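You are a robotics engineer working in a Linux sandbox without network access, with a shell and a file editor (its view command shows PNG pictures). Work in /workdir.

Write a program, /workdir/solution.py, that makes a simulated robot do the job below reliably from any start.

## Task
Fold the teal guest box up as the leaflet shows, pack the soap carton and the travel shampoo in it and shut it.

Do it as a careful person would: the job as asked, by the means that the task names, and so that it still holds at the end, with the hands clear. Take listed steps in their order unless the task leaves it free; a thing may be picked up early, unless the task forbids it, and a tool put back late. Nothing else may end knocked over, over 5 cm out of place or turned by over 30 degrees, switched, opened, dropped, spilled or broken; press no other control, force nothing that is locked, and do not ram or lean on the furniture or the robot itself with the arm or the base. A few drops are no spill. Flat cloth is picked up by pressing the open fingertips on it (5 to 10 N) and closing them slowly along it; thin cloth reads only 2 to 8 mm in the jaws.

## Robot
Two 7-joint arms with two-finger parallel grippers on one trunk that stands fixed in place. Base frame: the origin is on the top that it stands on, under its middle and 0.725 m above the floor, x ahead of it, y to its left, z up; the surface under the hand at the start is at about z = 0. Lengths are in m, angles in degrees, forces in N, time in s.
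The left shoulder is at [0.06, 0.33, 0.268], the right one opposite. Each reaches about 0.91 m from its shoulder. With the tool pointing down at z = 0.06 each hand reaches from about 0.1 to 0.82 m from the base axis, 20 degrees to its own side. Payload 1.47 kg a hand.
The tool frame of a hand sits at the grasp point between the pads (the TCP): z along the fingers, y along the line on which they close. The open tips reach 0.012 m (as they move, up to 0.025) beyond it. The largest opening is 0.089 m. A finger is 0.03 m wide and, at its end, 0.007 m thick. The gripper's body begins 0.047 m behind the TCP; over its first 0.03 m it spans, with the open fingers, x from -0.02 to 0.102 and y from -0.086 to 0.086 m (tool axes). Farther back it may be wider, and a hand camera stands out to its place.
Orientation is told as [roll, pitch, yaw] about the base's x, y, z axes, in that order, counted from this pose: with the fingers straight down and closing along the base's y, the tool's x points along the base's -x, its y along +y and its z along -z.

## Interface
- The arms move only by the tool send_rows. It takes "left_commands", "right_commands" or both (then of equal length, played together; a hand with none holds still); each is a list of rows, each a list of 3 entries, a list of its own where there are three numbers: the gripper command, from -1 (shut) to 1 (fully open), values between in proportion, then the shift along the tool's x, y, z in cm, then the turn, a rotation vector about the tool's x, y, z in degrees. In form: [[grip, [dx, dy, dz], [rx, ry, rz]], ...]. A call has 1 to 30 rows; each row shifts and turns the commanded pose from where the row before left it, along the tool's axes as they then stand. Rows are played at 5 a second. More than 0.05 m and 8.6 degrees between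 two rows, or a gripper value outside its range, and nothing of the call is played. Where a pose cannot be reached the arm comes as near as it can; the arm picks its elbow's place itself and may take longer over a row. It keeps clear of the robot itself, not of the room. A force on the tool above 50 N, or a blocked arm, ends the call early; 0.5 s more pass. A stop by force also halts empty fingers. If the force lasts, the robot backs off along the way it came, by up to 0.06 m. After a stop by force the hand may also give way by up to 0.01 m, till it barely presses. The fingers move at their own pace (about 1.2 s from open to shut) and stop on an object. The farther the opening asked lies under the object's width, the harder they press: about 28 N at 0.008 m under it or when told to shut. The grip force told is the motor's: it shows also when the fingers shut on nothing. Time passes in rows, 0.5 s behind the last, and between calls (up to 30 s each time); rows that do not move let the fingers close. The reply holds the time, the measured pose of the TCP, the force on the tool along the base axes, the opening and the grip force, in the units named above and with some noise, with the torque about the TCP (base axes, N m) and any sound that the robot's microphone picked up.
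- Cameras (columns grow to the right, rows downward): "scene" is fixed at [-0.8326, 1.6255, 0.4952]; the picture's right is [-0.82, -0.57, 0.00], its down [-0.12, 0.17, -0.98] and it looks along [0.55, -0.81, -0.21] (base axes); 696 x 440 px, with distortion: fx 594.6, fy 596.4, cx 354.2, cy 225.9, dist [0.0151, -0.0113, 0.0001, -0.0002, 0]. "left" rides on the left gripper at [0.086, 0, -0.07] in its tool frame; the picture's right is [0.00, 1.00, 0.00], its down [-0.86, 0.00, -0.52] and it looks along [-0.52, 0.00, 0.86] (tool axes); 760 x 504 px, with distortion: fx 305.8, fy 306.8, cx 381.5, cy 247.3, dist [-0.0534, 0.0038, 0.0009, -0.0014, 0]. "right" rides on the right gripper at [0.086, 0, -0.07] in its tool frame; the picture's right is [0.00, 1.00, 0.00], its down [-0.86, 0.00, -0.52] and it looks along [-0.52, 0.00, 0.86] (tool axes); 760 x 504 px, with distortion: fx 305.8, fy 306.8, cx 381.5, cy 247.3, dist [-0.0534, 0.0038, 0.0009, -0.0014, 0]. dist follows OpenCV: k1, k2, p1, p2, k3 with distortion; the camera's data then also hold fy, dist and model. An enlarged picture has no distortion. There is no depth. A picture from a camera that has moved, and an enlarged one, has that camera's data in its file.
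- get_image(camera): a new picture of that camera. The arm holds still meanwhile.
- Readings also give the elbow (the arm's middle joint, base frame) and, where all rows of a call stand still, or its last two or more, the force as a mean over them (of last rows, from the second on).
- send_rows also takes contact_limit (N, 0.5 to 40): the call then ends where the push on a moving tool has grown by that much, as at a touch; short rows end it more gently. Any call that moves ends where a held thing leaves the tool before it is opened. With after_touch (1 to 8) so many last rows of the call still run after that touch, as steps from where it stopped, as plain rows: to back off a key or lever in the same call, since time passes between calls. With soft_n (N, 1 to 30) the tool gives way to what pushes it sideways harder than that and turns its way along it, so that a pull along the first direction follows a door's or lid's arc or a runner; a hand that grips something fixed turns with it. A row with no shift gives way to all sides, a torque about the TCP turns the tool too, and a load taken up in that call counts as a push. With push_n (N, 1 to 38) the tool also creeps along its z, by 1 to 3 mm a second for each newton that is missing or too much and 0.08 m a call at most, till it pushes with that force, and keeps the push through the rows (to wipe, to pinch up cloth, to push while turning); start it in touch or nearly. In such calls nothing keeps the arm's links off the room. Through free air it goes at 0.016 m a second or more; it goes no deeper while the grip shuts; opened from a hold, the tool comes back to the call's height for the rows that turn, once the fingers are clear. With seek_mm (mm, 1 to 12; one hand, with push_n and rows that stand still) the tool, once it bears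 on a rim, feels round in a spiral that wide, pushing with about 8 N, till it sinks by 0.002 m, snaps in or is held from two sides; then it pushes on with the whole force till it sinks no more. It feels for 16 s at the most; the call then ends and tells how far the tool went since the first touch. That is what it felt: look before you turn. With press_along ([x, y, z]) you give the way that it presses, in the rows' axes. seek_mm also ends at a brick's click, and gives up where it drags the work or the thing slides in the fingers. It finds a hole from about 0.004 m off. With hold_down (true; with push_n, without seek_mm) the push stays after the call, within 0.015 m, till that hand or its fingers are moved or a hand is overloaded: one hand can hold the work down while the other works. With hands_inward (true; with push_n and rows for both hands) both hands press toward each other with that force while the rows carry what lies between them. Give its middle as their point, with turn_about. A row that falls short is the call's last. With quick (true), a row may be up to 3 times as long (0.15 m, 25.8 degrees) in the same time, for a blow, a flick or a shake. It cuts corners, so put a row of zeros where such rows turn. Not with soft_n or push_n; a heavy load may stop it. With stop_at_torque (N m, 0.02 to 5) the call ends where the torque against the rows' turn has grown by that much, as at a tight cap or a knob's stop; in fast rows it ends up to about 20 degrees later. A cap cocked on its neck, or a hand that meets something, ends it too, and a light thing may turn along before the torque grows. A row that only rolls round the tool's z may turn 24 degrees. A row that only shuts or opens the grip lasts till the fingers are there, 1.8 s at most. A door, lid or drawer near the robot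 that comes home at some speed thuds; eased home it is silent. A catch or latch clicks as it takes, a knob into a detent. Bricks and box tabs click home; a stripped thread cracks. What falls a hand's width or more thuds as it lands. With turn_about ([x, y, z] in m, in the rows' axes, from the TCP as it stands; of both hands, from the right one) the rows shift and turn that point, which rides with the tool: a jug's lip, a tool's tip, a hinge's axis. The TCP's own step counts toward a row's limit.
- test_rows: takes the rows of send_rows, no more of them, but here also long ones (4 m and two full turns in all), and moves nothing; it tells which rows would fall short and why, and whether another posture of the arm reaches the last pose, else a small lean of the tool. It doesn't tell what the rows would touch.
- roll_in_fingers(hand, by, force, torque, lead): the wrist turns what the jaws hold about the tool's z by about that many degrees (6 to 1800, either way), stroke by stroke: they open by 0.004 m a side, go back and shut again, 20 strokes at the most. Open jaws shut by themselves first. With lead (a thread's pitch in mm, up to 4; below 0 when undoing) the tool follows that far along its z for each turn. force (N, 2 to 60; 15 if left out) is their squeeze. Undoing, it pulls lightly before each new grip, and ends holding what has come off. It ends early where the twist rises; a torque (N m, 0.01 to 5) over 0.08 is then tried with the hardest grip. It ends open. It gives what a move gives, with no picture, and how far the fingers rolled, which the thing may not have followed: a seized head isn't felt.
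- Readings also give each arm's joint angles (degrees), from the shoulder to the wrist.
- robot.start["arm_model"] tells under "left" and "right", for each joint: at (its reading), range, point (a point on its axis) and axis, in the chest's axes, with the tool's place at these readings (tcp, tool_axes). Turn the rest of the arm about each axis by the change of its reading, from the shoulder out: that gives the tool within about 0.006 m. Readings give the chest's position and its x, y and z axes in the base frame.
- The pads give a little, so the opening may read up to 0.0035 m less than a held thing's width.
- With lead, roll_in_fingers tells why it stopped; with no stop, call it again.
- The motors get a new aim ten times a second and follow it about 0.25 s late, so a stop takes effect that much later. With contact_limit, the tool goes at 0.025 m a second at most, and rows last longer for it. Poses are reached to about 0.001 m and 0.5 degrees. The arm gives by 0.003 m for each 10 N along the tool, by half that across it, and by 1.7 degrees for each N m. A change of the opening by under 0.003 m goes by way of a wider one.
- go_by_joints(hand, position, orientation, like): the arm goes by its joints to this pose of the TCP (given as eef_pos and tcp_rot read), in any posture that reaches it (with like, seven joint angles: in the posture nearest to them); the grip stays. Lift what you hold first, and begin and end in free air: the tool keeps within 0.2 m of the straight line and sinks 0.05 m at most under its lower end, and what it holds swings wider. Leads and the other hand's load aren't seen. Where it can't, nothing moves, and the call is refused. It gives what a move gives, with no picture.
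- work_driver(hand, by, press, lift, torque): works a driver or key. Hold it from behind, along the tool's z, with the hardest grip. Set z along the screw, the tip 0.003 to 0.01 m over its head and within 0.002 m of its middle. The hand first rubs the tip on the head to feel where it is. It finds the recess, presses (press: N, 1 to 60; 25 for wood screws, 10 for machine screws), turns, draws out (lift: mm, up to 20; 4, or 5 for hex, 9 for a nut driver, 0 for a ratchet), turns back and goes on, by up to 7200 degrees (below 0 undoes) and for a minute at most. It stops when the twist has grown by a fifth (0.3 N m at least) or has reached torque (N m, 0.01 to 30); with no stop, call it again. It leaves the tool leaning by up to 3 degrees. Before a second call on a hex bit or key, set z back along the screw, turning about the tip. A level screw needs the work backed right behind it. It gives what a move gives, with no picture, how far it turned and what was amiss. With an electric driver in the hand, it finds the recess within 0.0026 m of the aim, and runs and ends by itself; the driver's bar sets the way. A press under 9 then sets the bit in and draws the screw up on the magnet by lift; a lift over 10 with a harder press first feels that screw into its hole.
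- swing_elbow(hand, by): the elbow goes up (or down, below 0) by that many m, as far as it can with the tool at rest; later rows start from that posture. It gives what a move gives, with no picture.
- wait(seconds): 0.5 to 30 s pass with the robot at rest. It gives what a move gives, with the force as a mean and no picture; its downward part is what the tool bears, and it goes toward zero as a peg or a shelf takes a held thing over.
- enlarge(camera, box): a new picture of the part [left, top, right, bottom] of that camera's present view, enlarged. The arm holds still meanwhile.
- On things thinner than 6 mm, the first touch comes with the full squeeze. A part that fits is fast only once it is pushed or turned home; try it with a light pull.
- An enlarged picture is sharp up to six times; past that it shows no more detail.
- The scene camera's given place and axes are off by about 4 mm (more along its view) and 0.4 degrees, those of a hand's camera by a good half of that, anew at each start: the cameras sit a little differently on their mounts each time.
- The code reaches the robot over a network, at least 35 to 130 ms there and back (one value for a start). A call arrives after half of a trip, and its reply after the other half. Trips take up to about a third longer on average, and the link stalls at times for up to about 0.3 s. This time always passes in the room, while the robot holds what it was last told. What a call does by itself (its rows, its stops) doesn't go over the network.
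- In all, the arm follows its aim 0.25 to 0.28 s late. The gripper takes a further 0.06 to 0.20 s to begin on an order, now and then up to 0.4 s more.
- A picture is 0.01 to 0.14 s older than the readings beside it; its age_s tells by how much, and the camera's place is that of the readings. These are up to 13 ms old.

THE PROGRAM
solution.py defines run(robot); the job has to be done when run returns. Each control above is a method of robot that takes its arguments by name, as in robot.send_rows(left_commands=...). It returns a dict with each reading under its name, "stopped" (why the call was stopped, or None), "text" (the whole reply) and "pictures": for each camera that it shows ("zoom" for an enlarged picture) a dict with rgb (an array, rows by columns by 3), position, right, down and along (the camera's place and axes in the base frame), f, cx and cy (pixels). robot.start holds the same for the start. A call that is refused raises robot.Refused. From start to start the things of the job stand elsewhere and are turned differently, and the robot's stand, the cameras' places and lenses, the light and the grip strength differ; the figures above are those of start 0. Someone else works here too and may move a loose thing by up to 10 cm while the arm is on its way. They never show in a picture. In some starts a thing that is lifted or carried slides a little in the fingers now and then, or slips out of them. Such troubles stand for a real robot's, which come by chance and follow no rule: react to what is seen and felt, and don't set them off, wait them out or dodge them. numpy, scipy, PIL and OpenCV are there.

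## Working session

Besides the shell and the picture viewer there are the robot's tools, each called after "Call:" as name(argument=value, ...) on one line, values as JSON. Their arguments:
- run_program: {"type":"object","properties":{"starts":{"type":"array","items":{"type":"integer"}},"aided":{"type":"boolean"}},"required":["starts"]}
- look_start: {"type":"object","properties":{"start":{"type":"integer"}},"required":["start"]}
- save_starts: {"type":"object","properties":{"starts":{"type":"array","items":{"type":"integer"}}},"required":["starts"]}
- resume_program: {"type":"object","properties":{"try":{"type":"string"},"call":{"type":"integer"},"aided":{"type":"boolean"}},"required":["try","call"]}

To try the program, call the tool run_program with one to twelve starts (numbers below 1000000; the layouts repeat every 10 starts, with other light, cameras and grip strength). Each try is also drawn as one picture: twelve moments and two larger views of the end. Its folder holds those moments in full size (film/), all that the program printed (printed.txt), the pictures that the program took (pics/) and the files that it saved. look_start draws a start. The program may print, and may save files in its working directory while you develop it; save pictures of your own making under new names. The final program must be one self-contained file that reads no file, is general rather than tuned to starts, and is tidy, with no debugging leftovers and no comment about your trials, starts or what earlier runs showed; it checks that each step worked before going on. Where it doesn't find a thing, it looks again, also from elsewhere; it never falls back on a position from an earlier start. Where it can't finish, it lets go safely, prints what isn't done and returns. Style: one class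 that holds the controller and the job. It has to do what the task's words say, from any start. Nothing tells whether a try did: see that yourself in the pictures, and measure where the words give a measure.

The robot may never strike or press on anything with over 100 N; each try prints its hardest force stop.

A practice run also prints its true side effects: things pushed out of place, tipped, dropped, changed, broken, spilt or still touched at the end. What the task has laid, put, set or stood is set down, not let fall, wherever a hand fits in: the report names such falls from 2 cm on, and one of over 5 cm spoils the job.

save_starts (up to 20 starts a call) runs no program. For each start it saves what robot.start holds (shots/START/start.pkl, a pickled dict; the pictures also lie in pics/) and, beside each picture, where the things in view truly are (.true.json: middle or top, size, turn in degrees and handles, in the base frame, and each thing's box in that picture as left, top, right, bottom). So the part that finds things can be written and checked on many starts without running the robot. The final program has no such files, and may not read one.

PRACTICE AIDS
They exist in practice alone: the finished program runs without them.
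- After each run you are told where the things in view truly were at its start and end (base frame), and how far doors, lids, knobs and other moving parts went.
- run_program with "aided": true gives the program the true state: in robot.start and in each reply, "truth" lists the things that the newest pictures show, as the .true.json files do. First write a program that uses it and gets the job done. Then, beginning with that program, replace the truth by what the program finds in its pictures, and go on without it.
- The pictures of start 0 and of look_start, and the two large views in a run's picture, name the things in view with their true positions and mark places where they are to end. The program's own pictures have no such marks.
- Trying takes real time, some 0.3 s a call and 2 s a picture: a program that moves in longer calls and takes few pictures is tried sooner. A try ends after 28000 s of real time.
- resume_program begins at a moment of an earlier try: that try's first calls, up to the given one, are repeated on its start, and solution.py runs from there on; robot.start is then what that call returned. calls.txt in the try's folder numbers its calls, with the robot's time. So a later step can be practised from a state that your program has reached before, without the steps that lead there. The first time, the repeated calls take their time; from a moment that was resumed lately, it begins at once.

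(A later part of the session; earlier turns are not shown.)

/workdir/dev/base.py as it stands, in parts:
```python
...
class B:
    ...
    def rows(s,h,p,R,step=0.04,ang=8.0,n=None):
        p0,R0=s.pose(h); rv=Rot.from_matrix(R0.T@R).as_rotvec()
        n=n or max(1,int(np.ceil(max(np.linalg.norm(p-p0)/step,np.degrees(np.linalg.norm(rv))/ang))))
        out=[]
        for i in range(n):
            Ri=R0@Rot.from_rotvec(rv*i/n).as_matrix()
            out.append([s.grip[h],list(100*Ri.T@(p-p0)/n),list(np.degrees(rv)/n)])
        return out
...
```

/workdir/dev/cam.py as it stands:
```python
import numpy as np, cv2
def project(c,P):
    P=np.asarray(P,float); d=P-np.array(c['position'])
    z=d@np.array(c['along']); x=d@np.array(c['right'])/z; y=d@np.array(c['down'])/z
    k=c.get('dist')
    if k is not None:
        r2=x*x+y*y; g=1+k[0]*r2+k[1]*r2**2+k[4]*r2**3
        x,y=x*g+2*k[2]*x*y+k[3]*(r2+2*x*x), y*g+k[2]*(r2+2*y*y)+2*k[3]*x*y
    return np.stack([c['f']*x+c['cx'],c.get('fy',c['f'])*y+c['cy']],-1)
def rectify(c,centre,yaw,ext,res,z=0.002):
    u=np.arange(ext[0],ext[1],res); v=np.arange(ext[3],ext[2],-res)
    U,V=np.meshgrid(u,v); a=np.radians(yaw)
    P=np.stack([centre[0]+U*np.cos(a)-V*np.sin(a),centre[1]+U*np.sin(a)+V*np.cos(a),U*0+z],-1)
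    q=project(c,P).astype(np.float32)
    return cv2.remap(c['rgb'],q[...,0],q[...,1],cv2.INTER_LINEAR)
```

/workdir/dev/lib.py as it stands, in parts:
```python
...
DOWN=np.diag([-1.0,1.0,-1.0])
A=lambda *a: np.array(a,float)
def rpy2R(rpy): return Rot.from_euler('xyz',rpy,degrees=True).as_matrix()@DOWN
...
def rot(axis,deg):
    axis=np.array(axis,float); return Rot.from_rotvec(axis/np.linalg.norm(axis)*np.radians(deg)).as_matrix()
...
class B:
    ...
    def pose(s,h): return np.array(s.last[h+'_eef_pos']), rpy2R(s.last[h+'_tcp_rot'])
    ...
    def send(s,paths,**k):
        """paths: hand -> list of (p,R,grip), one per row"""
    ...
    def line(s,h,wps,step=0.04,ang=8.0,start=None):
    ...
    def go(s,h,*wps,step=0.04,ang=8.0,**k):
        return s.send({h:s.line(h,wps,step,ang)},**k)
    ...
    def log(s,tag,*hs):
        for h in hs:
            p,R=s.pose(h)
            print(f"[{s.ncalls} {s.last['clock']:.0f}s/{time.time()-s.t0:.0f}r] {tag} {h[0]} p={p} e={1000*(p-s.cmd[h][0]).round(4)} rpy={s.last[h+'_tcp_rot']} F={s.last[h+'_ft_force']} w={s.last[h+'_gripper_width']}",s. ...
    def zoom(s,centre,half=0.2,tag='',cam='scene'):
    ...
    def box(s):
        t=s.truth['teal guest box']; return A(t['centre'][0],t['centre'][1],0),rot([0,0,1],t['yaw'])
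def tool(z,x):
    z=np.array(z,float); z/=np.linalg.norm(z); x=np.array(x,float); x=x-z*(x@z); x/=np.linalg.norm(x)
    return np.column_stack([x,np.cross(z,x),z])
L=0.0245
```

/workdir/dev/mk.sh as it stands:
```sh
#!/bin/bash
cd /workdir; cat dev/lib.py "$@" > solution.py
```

```bash
cd /workdir
cat > dev/e.py <<'EOF'
def test(b,h,wps):
    p0,R0=b.cmd[h]; rows=[]
    for p,R in wps:
        rows.append([b.grip[h],[float(x) for x in 100*R0.T@(p-p0)],[float(x) for x in Rot.from_matrix(R0.T@R).as_rotvec(degrees=True)]]); p0,R0=p,R
    return b.r.test_rows(**{h+'_commands':rows})['text']
def run(robot):
    b=B(robot); h='right'
    R=rpy2R([0,0,0])
    b.go(h,(A(0.25,-0.1,0.15),R,-1)); b.log('x',h)
    t0=time.time()
    for x,y in [(0.2,-0.15),(0.2,-0.2),(0.2,-0.25),(0.2,-0.33),(0.15,-0.2),(0.1,-0.15),(0.12,0.0),(0.10,0),(0.08,0),(0.03,-0.11)]:
        print(x,y,test(b,h,[(A(x,y,0.15),R),(A(x,y,0.03),R)])[:330])
    print(time.time()-t0)
    # gripper pictures
    b.go('left',(A(0.3,0.55,0.3),None,-1),(A(0.3,0.2,0.25),rpy2R([0,0,-90])))
    b.go('left',(A(0.3,0.15,0.2),rpy2R([-55,0,0])@DOWN@rpy2R([0,0,-90]))); b.log('l','left')
    out=[]
    for yaw,g in [(0,-1),(90,-1),(90,0),(90,1)]:
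        b.go(h,(A(0.3,-0.15,0.2),rpy2R([0,0,yaw]),g)); b.go(h,(None,None,g)); b.log('r',h)
        r=robot.enlarge(camera='left',box=[190,60,570,312]); out.append((b.pose(h),r['pictures']['zoom']))
        r=robot.get_image(camera='left'); out.append((b.pose(h),r['pictures']['left']))
    pickle.dump(out,open('grip.pkl','wb'))
EOF
dev/mk.sh dev/e.py; python3 -c "
import json
for t in json.load(open('shots/5/pics/000_scene.true.json'))['things']+json.load(open('shots/5/pics/000_left.true.json'))['things']: print(t['name'],t.get('centre'),t.get('now'))"
```

```text
teal guest box [0.153, -0.119, 0.001] None
soap carton [0.199, -0.556, 0.012] None
teal guest box inside None None
travel shampoo [0.109, 0.173, 0.011] None
teal guest box left lid wing [0.341, -0.039, 0.001] 0.0
teal guest box tuck flap [0.408, -0.153, 0.001] -0.0
teal guest box lid [0.325, -0.142, 0.001] -0.0
teal guest box left back ear [0.253, -0.017, 0.001] 0.0
teal guest box back wall [0.24, -0.131, 0.001] -0.0
teal guest box left outer wall [0.168, 0.0, 0.001] -0.0
teal guest box left wall top [0.172, 0.031, 0.001] 0.0
teal guest box right lid wing [0.314, -0.246, 0.001] 0.0
teal guest box left inner wall [0.176, 0.061, 0.001] 0.0
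teal guest box right back ear [0.223, -0.244, 0.001] 0.0
teal guest box left front ear [0.082, 0.005, 0.001] -0.0
teal guest box right outer wall [0.137, -0.238, 0.001] -0.0
teal guest box [0.153, -0.119, 0.001] None
soap carton [0.199, -0.556, 0.012] None
teal guest box inside None None
travel shampoo [0.109, 0.173, 0.011] None
teal guest box left lid wing [0.341, -0.039, 0.001] 0.0
teal guest box tuck flap [0.408, -0.153, 0.001] -0.0
teal guest box lid [0.325, -0.142, 0.001] -0.0
teal guest box left back ear [0.253, -0.017, 0.001] 0.0
teal guest box back wall [0.24, -0.131, 0.001] -0.0
teal guest box left outer wall [0.168, 0.0, 0.001] -0.0
teal guest box left wall top [0.172, 0.031, 0.001] 0.0
teal guest box right lid wing [0.314, -0.246, 0.001] 0.0
teal guest box left inner wall [0.176, 0.061, 0.001] 0.0
teal guest box right back ear [0.223, -0.244, 0.001] 0.0
teal guest box left front ear [0.082, 0.005, 0.001] -0.0
teal guest box right outer wall [0.137, -0.238, 0.001] -0.0
```

Call:
run_program(starts=[1])

```text
start 1: the program ran to its end; ended at 22 s after 29 calls; force stops 0; side effects: none; picture: runs/013_start1/film.png
truly, at the start (base frame, m): teal guest box middle [0.199, 0.208, 0.001], turned 73.0 degrees; soap carton middle [0.16, -0.071, 0.012], turned 161.0 degrees; teal guest box inside top [0.195, 0.209, 0.002], turned 73.0 degrees; travel shampoo middle [0.102, 0.669, 0.011], turned 112.0 degrees; teal guest box front wall middle [0.282, 0.182, 0.001], turned to 0.0 degrees (shut 90.0, open 0.0); teal guest box left front ear middle [0.246, 0.074, 0.001], turned to -0.0 degrees (shut 90.0, open 0.0); teal guest box right front ear middle [0.315, 0.292, 0.001], turned to -0.0 degrees (shut 90.0, open 0.0); teal guest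 box left outer wall middle [0.163, 0.094, 0.001], turned to -0.0 degrees (shut 90.0, open 0.0); teal guest box left wall top middle [0.153, 0.064, 0.001], turned to 0.0 degrees (shut 90.0, open 0.0); teal guest box left inner wall middle [0.144, 0.034, 0.001], turned to 0.0 degrees (shut 90.0, open 0.0); teal guest box right outer wall middle [0.234, 0.323, 0.001], turned to -0.0 degrees (shut 90.0, open 0.0); teal guest box right wall top middle [0.244, 0.353, 0.001], turned to 0.0 degrees (shut 90.0, open 0.0)
truly, at the end (base frame, m): teal guest box middle [0.199, 0.208, 0.001], turned 73.0 degrees; soap carton middle [0.16, -0.071, 0.012], turned 161.0 degrees; teal guest box inside top [0.195, 0.209, 0.002], turned 73.0 degrees; travel shampoo middle [0.102, 0.669, 0.011], turned 112.0 degrees; teal guest box front wall middle [0.282, 0.182, 0.001], turned to 0.0 degrees (shut 90.0, open 0.0); teal guest box left front ear middle [0.246, 0.074, 0.001], turned to -0.0 degrees (shut 90.0, open 0.0); teal guest box right front ear middle [0.315, 0.292, 0.001], turned to -0.0 degrees (shut 90.0, open 0.0); teal guest box left outer wall middle [0.163, 0.094, 0.001], turned to -0.0 degrees (shut 90.0, open 0.0); teal guest box left wall top middle [0.153, 0.064, 0.001], turned to 0.0 degrees (shut 90.0, open 0.0); teal guest box right outer wall middle [0.234, 0.323, 0.001], turned to -0.0 degrees (shut 90.0, open 0.0); teal guest box left inner wall middle [0.144, 0.034, 0.001], turned to 0.0 degrees (shut 90.0, open 0.0); teal guest box back wall middle [0.115, 0.234, 0.001], turned to -0.0 degrees (shut 90.0, open 0.0); teal guest box right wall top middle [0.244, 0.353, 0.001], turned to 0.0 degrees (shut 90.0, open 0.0); teal guest box left back ear middle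 [0.082, 0.125, 0.001], turned to 0.0 degrees (shut 90.0, open 0.0); teal guest box right inner wall middle [0.253, 0.382, 0.001], turned to 0.0 degrees (shut 90.0, open 0.0); teal guest box right back ear middle [0.151, 0.343, 0.001], turned to 0.0 degrees (shut 90.0, open 0.0)
truly, parts that move: teal guest box front wall turns from 90 (shut) to 0 (open) degrees: 0 at the start, 0 to 0 on the way, 0 at the end; teal guest box left front ear turns from 90 (shut) to 0 (open) degrees: -0 at the start, -0 to -0 on the way, -0 at the end; teal guest box right front ear turns from 90 (shut) to 0 (open) degrees: -0 at the start, -0 to -0 on the way, -0 at the end; teal guest box left outer wall turns from 90 (shut) to 0 (open) degrees: -0 at the start, -0 to -0 on the way, -0 at the end; teal guest box left wall top turns from 90 (shut) to 0 (open) degrees: 0 at the start, 0 to 0 on the way, 0 at the end; teal guest box left inner wall turns from 90 (shut) to 0 (open) degrees: 0 at the start, 0 to 0 on the way, 0 at the end; teal guest box right outer wall turns from 90 (shut) to 0 (open) degrees: -0 at the start, -0 to -0 on the way, -0 at the end; teal guest box right wall top turns from 90 (shut) to 0 (open) degrees: 0 at the start, 0 to 0 on the way, 0 at the end
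[1 2s/2r] x r p=[ 0.2482 -0.1018  0.1504] e=[-1.8 -1.8  0.4] rpy=[0.0, -0.2, 0.0] F=[0.1, 0.1, 0.4] w=0.0001 
0.2 -0.15 every row is in reach
0.2 -0.2 every row is in reach
0.2 -0.25 right hand would fall short: row 2 (row 2: joint 2, 4 at its end (1 is at the shoulder); short by 0.031 m and 0.0 degrees; another posture of the arm reaches the last pose)
0.2 -0.33 right hand would fall short: row 1, 2 (row 1: the arm would meet the robot's body; short by 0.049 m and 0.0 degrees; no clear posture reaches the last pose from here; it does with the tool turned by [-21.0, 21.0, 0.0] degrees about the base axes)
0.15 -0.2 right hand would fall short: row 2 (row 2: joint 2, 4 at its end (1 is at the shoulder); short by 0.039 m and 0.0 degrees; another posture of the arm reaches the last pose)
0.1 -0.15 every row is in reach
0.12 0.0 right hand would fall short: row 2 (row 2: the arm would meet the robot's body; short by 0.01 m and 0.0 degrees; no clear posture reaches the last pose from here; it does with the tool turned by [-11.0, 11.0, 0.0] degrees about the base axes)
0.1 0 right hand would fall short: row 2 (row 2: the arm would meet the robot's body; short by 0.086 m and 0.0 degrees; no clear posture reaches the last pose from here; it does with the tool turned by [-11.0, 11.0, 0.0] degrees about the base axes)
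0.08 0 right hand would fall short: row 1, 2 (row 1: the arm would meet the robot's body; short by 0.015 m and 0.0 degrees; no clear posture reaches the last pose from here; it does with the tool turned by [-21.0, 21.0, 0.0] degrees about the base axes)
0.03 -0.11 every row is in reach
5.390784502029419
[3 10s/15r] l l p=[0.2999 0.1499 0.2005] e=[-0.1 -0.1  0.5] rpy=[0.0, -55.1, -89.8] F=[0.3, -1.0, -0.4] w=0.0002 
[5 12s/17r] r r p=[ 0.2997 -0.1501  0.1997] e=[-0.3 -0.1 -0.3] rpy=[-0.1, -0.1, -0.1] F=[-0.2, -0.2, 0.2] w=0.0001 
[7 17s/27r] r r p=[ 0.2996 -0.1498  0.2001] e=[-0.4  0.2  0.1] rpy=[-0.2, -0.1, 90.1] F=[-0.2, 0.5, -0.3] w=0.0001 
[9 19s/33r] r r p=[ 0.2996 -0.1498  0.2001] e=[-0.4  0.2  0.1] rpy=[-0.2, -0.1, 90.1] F=[0.1, 0.3, -0.3] w=0.0448 
[11 22s/39r] r r p=[ 0.2996 -0.1498  0.2   ] e=[-0.4  0.2  0. ] rpy=[-0.2, -0.1, 90.1] F=[-1.0, 1.2, -0.7] w=0.0889
```

```bash
cd /workdir; python3 - <<'EOF'
import sys,pickle; sys.path.insert(0,'dev')
from cam import *
from PIL import Image
out=pickle.load(open('runs/013_start1/grip.pkl','rb'))
ims=[]
for k,((p,R),c) in enumerate(out[1::2]):
    ax=R[:,0] if k==0 else R[:,1]
    res=0.0005
    a=np.arange(-0.11,0.12,res); z=np.arange(-0.27,0.04,res)
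    Aa,Zz=np.meshgrid(a,z)
    P=p+Aa[...,None]*ax+Zz[...,None]*R[:,2]
    q=project(c,P).astype(np.float32)
    im=cv2.remap(c['rgb'],q[...,0],q[...,1],cv2.INTER_CUBIC)
    im=np.clip((im/255.)**0.6*255,0,255).astype(np.uint8)
    for u in range(-100,120,20):
        x=int((u+110)/0.5); cv2.line(im,(x,600),(x,620),(255,0,0),1); cv2.putText(im,str(u),(x-10,595),0,0.35,(255,0,0),1)
    for v in range(-260,40,20):
        y=int((v+270)/0.5); cv2.line(im,(0,y),(12,y),(255,0,0),1); cv2.putText(im,str(v),(14,y+4),0,0.35,(255,0,0),1)
    ims.append(im); print(c['position'],c['along'])
Image.fromarray(np.hstack(ims)).save('/tmp/a.png')
EOF
```

```text
[0.2988 0.256  0.1708] [ 0.0052 -0.9976 -0.0698]
[0.2988 0.256  0.1708] [ 0.0052 -0.9976 -0.0698]
[0.2988 0.256  0.1708] [ 0.0052 -0.9976 -0.0697]
[0.2988 0.256  0.1708] [ 0.0051 -0.9976 -0.0698]
```

View /tmp/a.png

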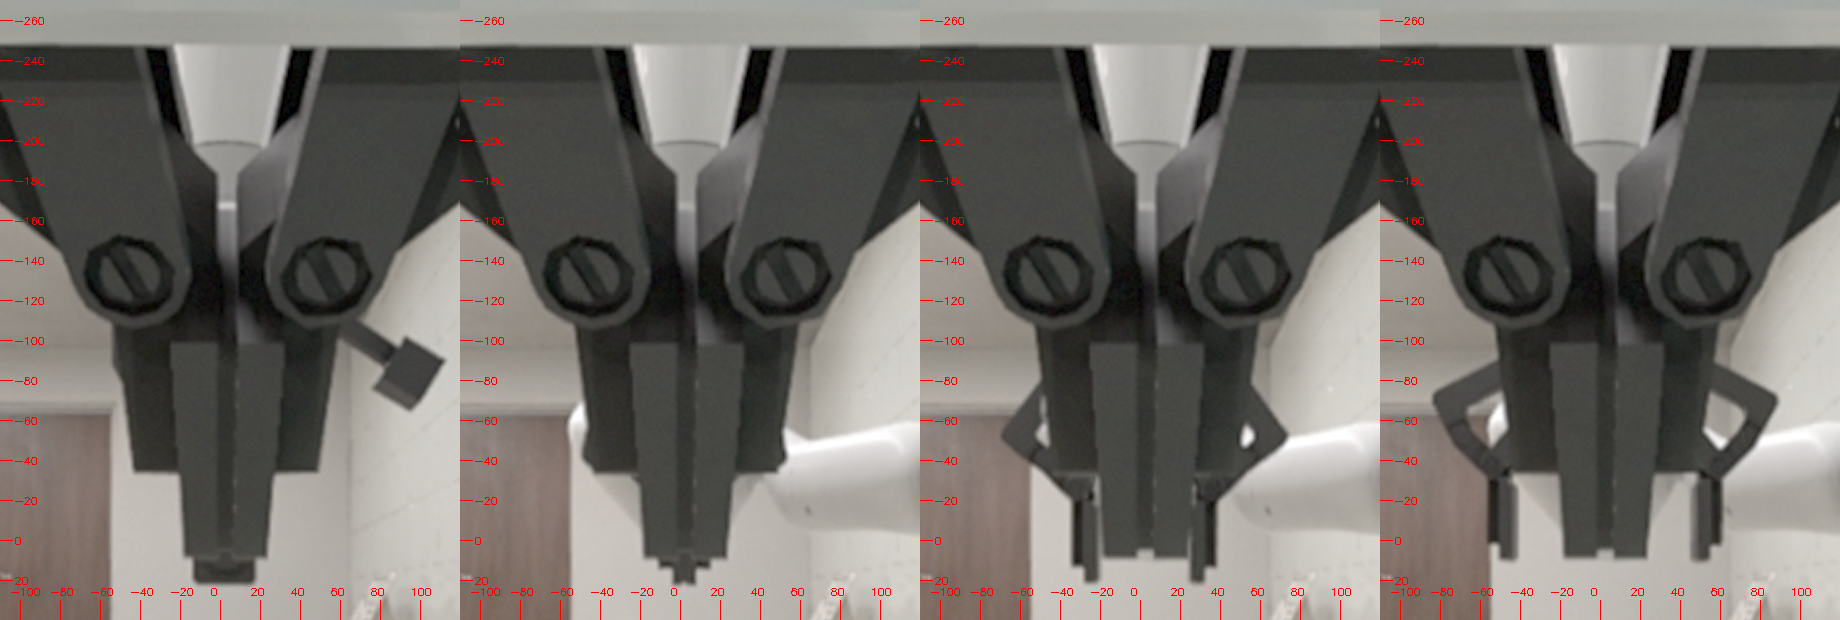

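```bash
cd /workdir
cat >> dev/lib.py <<'EOF'
def tiplen(w): return -0.0293+np.sqrt(0.0546**2-(w/2-0.0089)**2)
def G(w): return float(np.clip(w/0.0445-1,-1,1))
def test(b,h,wps):
    p0,R0=b.cmd[h]; rows=[]
    for w in wps:
        p,R=w[:2]
        rows.append([b.grip[h],[float(x) for x in 100*R0.T@(p-p0)],[float(x) for x in Rot.from_matrix(R0.T@R).as_rotvec(degrees=True)]]); p0,R0=p,R
    return b.r.test_rows(**{h+'_commands':rows})['text']
EOF
cat > dev/e.py <<'EOF'
def run(robot):
    b=B(robot); h='left'; c,Rb=b.box(); W=lambda u,v,z: c+Rb@A(u,v,z)/1000
    U,V,Z=Rb.T; s=-1
    b.go('right',(A(0.3,-0.5,0.3),None,1),(A(0.3,-0.3,0.22),rpy2R([0,0,90])))
    b.go('right',(A(0.3,-0.25,0.2),rot([1,0,0],55)@rpy2R([0,0,90]))); b.log('r','right')
    out=[]
    for yaw,g in [(0,-1),(-90,-1),(-90,0),(-90,1)]:
        b.go(h,(A(0.3,0.03,0.17),rpy2R([0,0,yaw]),g)); b.go(h,(None,None,g))
        r=robot.get_image(camera='right'); out.append((b.pose(h),r['pictures']['right']))
    pickle.dump(out,open('grip.pkl','wb'))
    b.go('right',(A(0.3,-0.3,0.25),rpy2R([0,0,90])),(A(0.3,-0.45,0.25),rpy2R([0,0,0])))
    R0=tool(-Z,-V); w0=0.082
    R=rot(V,1.0*s)@R0
    cen=W(s*(143+6-41),82,0)
    b.go(h,(cen+Z*0.06,R,G(w0)),(cen+Z*(tiplen(w0)+0.008),R))
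    b.go(h,(cen+Z*(tiplen(w0)-0.005),R),step=0.002,contact_limit=3); b.log('touch',h)
    dn=lambda: list(b.cmd[h][1].T@-Z)
    b.go(h,*[(None,None)]*5,push_n=12); b.log('push',h); print(b.last[h+'_ft_torque'])
    b.go(h,*[(None,None,G(w)) for w in (0.0785,0.075,0.0715,0.068,0.068,0.068)],push_n=12); b.log('squeeze',h); print(b.last[h+'_ft_torque'],b.last[h+'_gripper_force'])
    b.zoom(W(s*115,82,20),0.1,'squeezed')
    w=0.068
    for k in range(4):
        p,R=b.cmd[h]; piv=p+R@A(0,0,tiplen(w))-R[:,1]*np.sign(R[:,1]@(s*U))*(w/2+0.004)
        path=[]
        w2=w-0.0032
        for a in (2.5,5,7.5,10):
            Q=rot(V,-s*a); path.append((piv+Q@(p-piv),Q@R,G(w2)))
        w=w2
        b.send({h:path},push_n=12,press_along=dn()); b.log('roll',h)
        b.zoom(W(s*115,82,20),0.1,f'roll {k}')
    b.go(h,(b.cmd[h][0]+Z*0.004,None),(None,None,1),(b.cmd[h][0]+Z*0.03,None))
    b.zoom(W(s*115,82,20),0.1,f'released')
EOF
dev/mk.sh dev/e.py
```

```text
(no output)
```

Call:
run_program(starts=[5], aided=true)

```text
start 5: the program ran to its end; ended at 44 s after 30 calls; force stops 0; side effects: none; picture: runs/014_start5/film.png
truly, at the start (base frame, m): teal guest box middle [0.153, -0.119, 0.001], turned -97.0 degrees; soap carton middle [0.199, -0.556, 0.012], turned -81.0 degrees; teal guest box inside top [0.157, -0.12, 0.002], turned -97.0 degrees; travel shampoo middle [0.109, 0.173, 0.011], turned 95.0 degrees; teal guest box left lid wing middle [0.341, -0.039, 0.001], turned to 0.0 degrees (shut 90.0, open 0.0); teal guest box tuck flap middle [0.408, -0.153, 0.001], turned to -0.0 degrees (shut 90.0, open 0.0); teal guest box lid middle [0.325, -0.142, 0.001], turned to -0.0 degrees (shut 90.0, open 0.0); teal guest box left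 back ear middle [0.253, -0.017, 0.001], turned to 0.0 degrees (shut 90.0, open 0.0); teal guest box back wall middle [0.24, -0.131, 0.001], turned to -0.0 degrees (shut 90.0, open 0.0); teal guest box left outer wall middle [0.168, 0.0, 0.001], turned to -0.0 degrees (shut 90.0, open 0.0); teal guest box left wall top middle [0.172, 0.031, 0.001], turned to 0.0 degrees (shut 90.0, open 0.0); teal guest box right lid wing middle [0.314, -0.246, 0.001], turned to 0.0 degrees (shut 90.0, open 0.0); teal guest box left inner wall middle [0.176, 0.061, 0.001], turned to 0.0 degrees (shut 90.0, open 0.0); teal guest box right back ear middle [0.223, -0.244, 0.001], turned to 0.0 degrees (shut 90.0, open 0.0); teal guest box left front ear middle [0.082, 0.005, 0.001], turned to -0.0 degrees (shut 90.0, open 0.0); teal guest box right outer wall middle [0.137, -0.238, 0.001], turned to -0.0 degrees (shut 90.0, open 0.0)
truly, at the end (base frame, m): teal guest box middle [0.152, -0.133, 0.001], turned -97.0 degrees; soap carton middle [0.199, -0.556, 0.012], turned -81.0 degrees; teal guest box inside top [0.156, -0.134, 0.002], turned -97.0 degrees; travel shampoo middle [0.109, 0.173, 0.011], turned 95.0 degrees; teal guest box left back ear middle [0.252, -0.031, 0.004], turned to 6.1 degrees (shut 90.0, open 0.0); teal guest box left outer wall middle [0.168, -0.014, 0.001], turned to 0.0 degrees (shut 90.0, open 0.0); teal guest box left wall top middle [0.172, 0.017, 0.001], turned to -0.0 degrees (shut 90.0, open 0.0); teal guest box left lid wing middle [0.34, -0.053, 0.001], turned to 0.4 degrees (shut 90.0, open 0.0); teal guest box left inner wall middle [0.176, 0.047, 0.001], turned to -0.0 degrees (shut 90.0, open 0.0); teal guest box back wall middle [0.239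, -0.145, 0.001], turned to -0.0 degrees (shut 90.0, open 0.0); teal guest box lid middle [0.324, -0.156, 0.001], turned to -0.0 degrees (shut 90.0, open 0.0); teal guest box front wall middle [0.066, -0.122, 0.001], turned to 0.0 degrees (shut 90.0, open 0.0); teal guest box tuck flap middle [0.407, -0.167, 0.001], turned to -0.0 degrees (shut 90.0, open 0.0); teal guest box right back ear middle [0.222, -0.258, 0.001], turned to 0.0 degrees (shut 90.0, open 0.0); teal guest box right lid wing middle [0.313, -0.259, 0.001], turned to 0.0 degrees (shut 90.0, open 0.0); teal guest box right outer wall middle [0.136, -0.252, 0.001], turned to -0.0 degrees (shut 90.0, open 0.0)
truly, parts that move: teal guest box left lid wing turns from 90 (shut) to 0 (open) degrees: 0 at the start, 0 to 0.4 on the way, 0.4 at the end; teal guest box tuck flap turns from 90 (shut) to 0 (open) degrees: -0 at the start, -0 to -0 on the way, -0 at the end; teal guest box lid turns from 90 (shut) to 0 (open) degrees: -0 at the start, -0 to 0.1 on the way, -0 at the end; teal guest box left back ear turns from 90 (shut) to 0 (open) degrees: 0 at the start, 0 to 21.4 on the way, 6.1 at the end; teal guest box back wall turns from 90 (shut) to 0 (open) degrees: -0 at the start, -0 to 0.1 on the way, -0 at the end; teal guest box left outer wall turns from 90 (shut) to 0 (open) degrees: -0 at the start, -0 to -0 on the way, 0 at the end; teal guest box left wall top turns from 90 (shut) to 0 (open) degrees: 0 at the start, 0 to 0 on the way, -0 at the end; teal guest box right lid wing turns from 90 (shut) to 0 (open) degrees: 0 at the start, 0 to 0 on the way, 0 at the end
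[2 7s/7r] r r p=[ 0.3012 -0.2505  0.1995] e=[ 1.2 -0.5 -0.5] rpy=[-0.2, -55.2, 89.8] F=[0.7, -0.7, -0.8] w=0.089 
[13 28s/35r] touch l p=[ 0.2479 -0.0223  0.0163] e=[0. 0. 0.] rpy=[-1.1, -0.3, -7.0] F=[-0.6, 0.7, 1.5] w=0.0818 stopped in row 6 (left hand): the force on the tool changed by as much as was asked; the commanded pose now lies on the row's line, as far along as the tool got
[14 30s/38r] push l p=[ 0.2481 -0.023   0.0151] e=[0. 0. 0.] rpy=[-0.9, -0.2, -7.0] F=[-1.5, 0.9, 11.4] w=0.0837 
[0.19, 0.13, 0.01]
[15 33s/42r] squeeze l p=[ 0.2483 -0.0223  0.0197] e=[0. 0. 0.] rpy=[-1.2, -0.1, -7.1] F=[0.4, 2.8, 10.6] w=0.0692 
[0.07, 0.03, -0.18] 5.2
   <16> squeezed: box=[0.153, -0.119, 0.001] yaw=-97.0 tilt=0
[17 35s/47r] roll l p=[ 0.248  -0.027   0.0254] e=[0. 0. 0.] rpy=[8.1, -0.2, -7.1] F=[0.3, 6.0, 16.9] w=0.0677 
   <18> roll 0: box=[0.153, -0.121, 0.001] yaw=-97.0 tilt=0 LBE=12
[19 37s/54r] roll l p=[ 0.248  -0.0303  0.0312] e=[0. 0. 0.] rpy=[17.1, -0.3, -7.1] F=[0.4, 4.0, 12.8] w=0.0605 
   <20> roll 1: box=[0.152, -0.123, 0.001] yaw=-98.0 tilt=0 LBE=21
[21 39s/58r] roll l p=[ 0.2477 -0.0305  0.0306] e=[0. 0. 0.] rpy=[17.1, -0.3, -7.1] F=[-1.2, 2.3, 10.8] w=0.0601 
   <22> roll 2: box=[0.152, -0.123, 0.001] yaw=-98.0 tilt=0 LBE=20
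[23 41s/65r] roll l p=[ 0.2486 -0.0292  0.028 ] e=[0. 0. 0.] rpy=[17.5, 0.1, -7.0] F=[-0.4, -0.5, 3.7] w=0.0556 stopped in row 2 (left hand): the held thing left the tool; the commanded pose is now the measured one
   <24> roll 3: box=[0.153, -0.12, 0.001] yaw=-98.0 tilt=0 LBE=6
   <26> released: box=[0.152, -0.133, 0.001] yaw=-97.0 tilt=0 LBE=6
```

```bash
cd /workdir; ls; ls runs; cat dev/lib.py; cat dev/mk.sh; cat dev/cam.py
```

```text
dev
pics
runs
shots
solution.py
start0
002_start3
003_start3
004_start1
005_start1
006_start1
007_start1
008_start1
009_start1
010_start1
011_start1
012_start1
013_start1
014_start5
import time, pickle
import numpy as np, cv2
from scipy.spatial.transform import Rotation as Rot
from PIL import Image
np.set_printoptions(precision=4,suppress=True,linewidth=200)
DOWN=np.diag([-1.0,1.0,-1.0])
A=lambda *a: np.array(a,float)
def rpy2R(rpy): return Rot.from_euler('xyz',rpy,degrees=True).as_matrix()@DOWN
def R2rpy(R): return Rot.from_matrix(R@DOWN.T).as_euler('xyz',degrees=True)
def rot(axis,deg):
    axis=np.array(axis,float); return Rot.from_rotvec(axis/np.linalg.norm(axis)*np.radians(deg)).as_matrix()
def project(c,P):
    P=np.asarray(P,float); d=P-np.array(c['position'])
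    z=d@np.array(c['along']); x=d@np.array(c['right'])/z; y=d@np.array(c['down'])/z
    k=c.get('dist')
    if k is not None:
        r2=x*x+y*y; g=1+k[0]*r2+k[1]*r2**2+k[4]*r2**3
        x,y=x*g+2*k[2]*x*y+k[3]*(r2+2*x*x), y*g+k[2]*(r2+2*y*y)+2*k[3]*x*y
    return np.stack([c['f']*x+c['cx'],c.get('fy',c['f'])*y+c['cy']],-1)
HANDS=('left','right')
class B:
    def __init__(s,robot):
        s.r=robot; s.last=robot.start; s.t0=time.time(); s.shots=[]; s.truth={}
        s.grip={h:float(np.clip(s.last[h+'_gripper_width']/0.0445-1,-1,1)) for h in HANDS}
        for h in HANDS:
            if s.grip[h]>0.97: s.grip[h]=1.0
            if s.grip[h]<-0.9: s.grip[h]=-1.0
        s.cmd={h:s.pose(h) for h in HANDS}
        s.note(s.last); s.ncalls=0
        s.scene=robot.start.get('pictures',{}).get('scene')
    def note(s,r):
        for t in r.get('truth',[]): s.truth[t['name'].replace('teal guest box ','')]=t
    def pose(s,h): return np.array(s.last[h+'_eef_pos']), rpy2R(s.last[h+'_tcp_rot'])
    def force(s,h): return np.array(s.last[h+'_ft_force'])
    def sync(s,h): s.cmd[h]=s.pose(h)
    def send(s,paths,**k):
        """paths: hand -> list of (p,R,grip), one per row"""
        n=max(len(v) for v in paths.values())
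        paths={h:list(v)+[v[-1]]*(n-len(v)) for h,v in paths.items()}
        for i in range(0,n,30):
            kw={}
            for h,v in paths.items():
                p0,R0=s.cmd[h]; rows=[]
                for p,R,g in v[i:i+30]:
                    rows.append([float(g),[float(x) for x in 100*R0.T@(p-p0)],[float(x) for x in Rot.from_matrix(R0.T@R).as_rotvec(degrees=True)]])
                    p0,R0=p,R; s.grip[h]=g
                s.cmd[h]=(p0,R0); kw[h+'_commands']=rows
            s.last=s.r.send_rows(**kw,**k); s.note(s.last); s.ncalls+=1
            if s.last['stopped'] or 'push_n' in k or 'soft_n' in k:
                for h in paths: s.sync(h)
            if s.last['stopped']: return s.last['stopped']
    def line(s,h,wps,step=0.04,ang=8.0,start=None):
        p0,R0=start or s.cmd[h]; g=s.grip[h]; out=[]
        for w in wps:
            p=p0 if w[0] is None else np.array(w[0],float); R=R0 if len(w)<2 or w[1] is None else w[1]
            if len(w)>2: g=w[2]
            rv=Rot.from_matrix(R0.T@R).as_rotvec()
            n=max(1,int(np.ceil(max(np.linalg.norm(p-p0)/step,np.degrees(np.linalg.norm(rv))/ang)-1e-6)))
            out+=[(p0+(p-p0)*i/n,R0@Rot.from_rotvec(rv*i/n).as_matrix(),g) for i in range(1,n+1)]
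            p0,R0=p,R
        return out
    def go(s,h,*wps,step=0.04,ang=8.0,**k):
        return s.send({h:s.line(h,wps,step,ang)},**k)
    def wait(s,t=0.5):
        s.last=s.r.wait(seconds=t); s.note(s.last); s.ncalls+=1
    def log(s,tag,*hs):
        for h in hs:
            p,R=s.pose(h)
            print(f"[{s.ncalls} {s.last['clock']:.0f}s/{time.time()-s.t0:.0f}r] {tag} {h[0]} p={p} e={1000*(p-s.cmd[h][0]).round(4)} rpy={s.last[h+'_tcp_rot']} F={s.last[h+'_ft_force']} w={s.last[h+'_gripper_width']}",s.last['stopped'] or '')
    def zoom(s,centre,half=0.2,tag='',cam='scene'):
        c=s.scene if cam=='scene' else None
        if c is None:
            r=s.r.get_image(camera=cam); s.ncalls+=1; c=r['pictures'][cam]
            if cam=='scene': s.scene=c
        q=project(c,centre); w=half*c['f']/np.linalg.norm(np.array(centre)-c['position']); H,W=c['rgb'].shape[:2]
        box=[max(0,q[0]-w),max(0,q[1]-w*0.63),min(W,q[0]+w),min(H,q[1]+w*0.63)]
        r=s.r.enlarge(camera=cam,box=[int(x) for x in box]); s.ncalls+=1; s.note(r)
        s.keep(r['pictures']['zoom']['rgb'],tag); s.angles(r,tag); return r
    def pic(s,cam,tag=''):
        r=s.r.get_image(camera=cam); s.ncalls+=1; s.note(r); s.keep(r['pictures'][cam]['rgb'],tag); s.angles(r,tag); return r['pictures'][cam]
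    def angles(s,r,tag=''):
        if 'truth' not in r: return
        o=[]
        for t in sorted(r['truth'],key=lambda t:t['name']):
            if 'now' in t and abs(t['now'])>0.5: o.append(''.join(w[0] for w in t['name'].split()[3:]).upper()+('' if t['name'].split()[-1]!='wing' else 'g')+f"={t['now']:.0f}")
            if t['name']=='teal guest box': o.insert(0,f"box={t['centre']} yaw={t['yaw']} tilt={t['tilt']}")
        print(f'   <{s.ncalls}> {tag}:',' '.join(o))
    def keep(s,rgb,tag):
        im=cv2.resize(np.ascontiguousarray(rgb),(600,380),interpolation=cv2.INTER_AREA); cv2.putText(im,f'{s.ncalls} {tag}',(5,20),0,0.6,(255,0,0),2); s.shots.append(im)
        ims=s.shots[-12:]; ims=ims+[ims[0]*0]*(-len(ims)%3)
        Image.fromarray(np.vstack([np.hstack(ims[i:i+3]) for i in range(0,len(ims),3)])).save('sheet.png')
    def box(s):
        t=s.truth['teal guest box']; return A(t['centre'][0],t['centre'][1],0),rot([0,0,1],t['yaw'])
def tool(z,x):
    z=np.array(z,float); z/=np.linalg.norm(z); x=np.array(x,float); x=x-z*(x@z); x/=np.linalg.norm(x)
    return np.column_stack([x,np.cross(z,x),z])
L=0.0245
def tiplen(w): return -0.0293+np.sqrt(0.0546**2-(w/2-0.0089)**2)
def G(w): return float(np.clip(w/0.0445-1,-1,1))
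def test(b,h,wps):
    p0,R0=b.cmd[h]; rows=[]
    for w in wps:
        p,R=w[:2]
        rows.append([b.grip[h],[float(x) for x in 100*R0.T@(p-p0)],[float(x) for x in Rot.from_matrix(R0.T@R).as_rotvec(degrees=True)]]); p0,R0=p,R
    return b.r.test_rows(**{h+'_commands':rows})['text']
#!/bin/bash
cd /workdir; cat dev/lib.py "$@" > solution.py
import numpy as np, cv2
def project(c,P):
    P=np.asarray(P,float); d=P-np.array(c['position'])
    z=d@np.array(c['along']); x=d@np.array(c['right'])/z; y=d@np.array(c['down'])/z
    k=c.get('dist')
    if k is not None:
        r2=x*x+y*y; g=1+k[0]*r2+k[1]*r2**2+k[4]*r2**3
        x,y=x*g+2*k[2]*x*y+k[3]*(r2+2*x*x), y*g+k[2]*(r2+2*y*y)+2*k[3]*x*y
    return np.stack([c['f']*x+c['cx'],c.get('fy',c['f'])*y+c['cy']],-1)
def rectify(c,centre,yaw,ext,res,z=0.002):
    u=np.arange(ext[0],ext[1],res); v=np.arange(ext[3],ext[2],-res)
    U,V=np.meshgrid(u,v); a=np.radians(yaw)
    P=np.stack([centre[0]+U*np.cos(a)-V*np.sin(a),centre[1]+U*np.sin(a)+V*np.cos(a),U*0+z],-1)
    q=project(c,P).astype(np.float32)
    return cv2.remap(c['rgb'],q[...,0],q[...,1],cv2.INTER_LINEAR)
```

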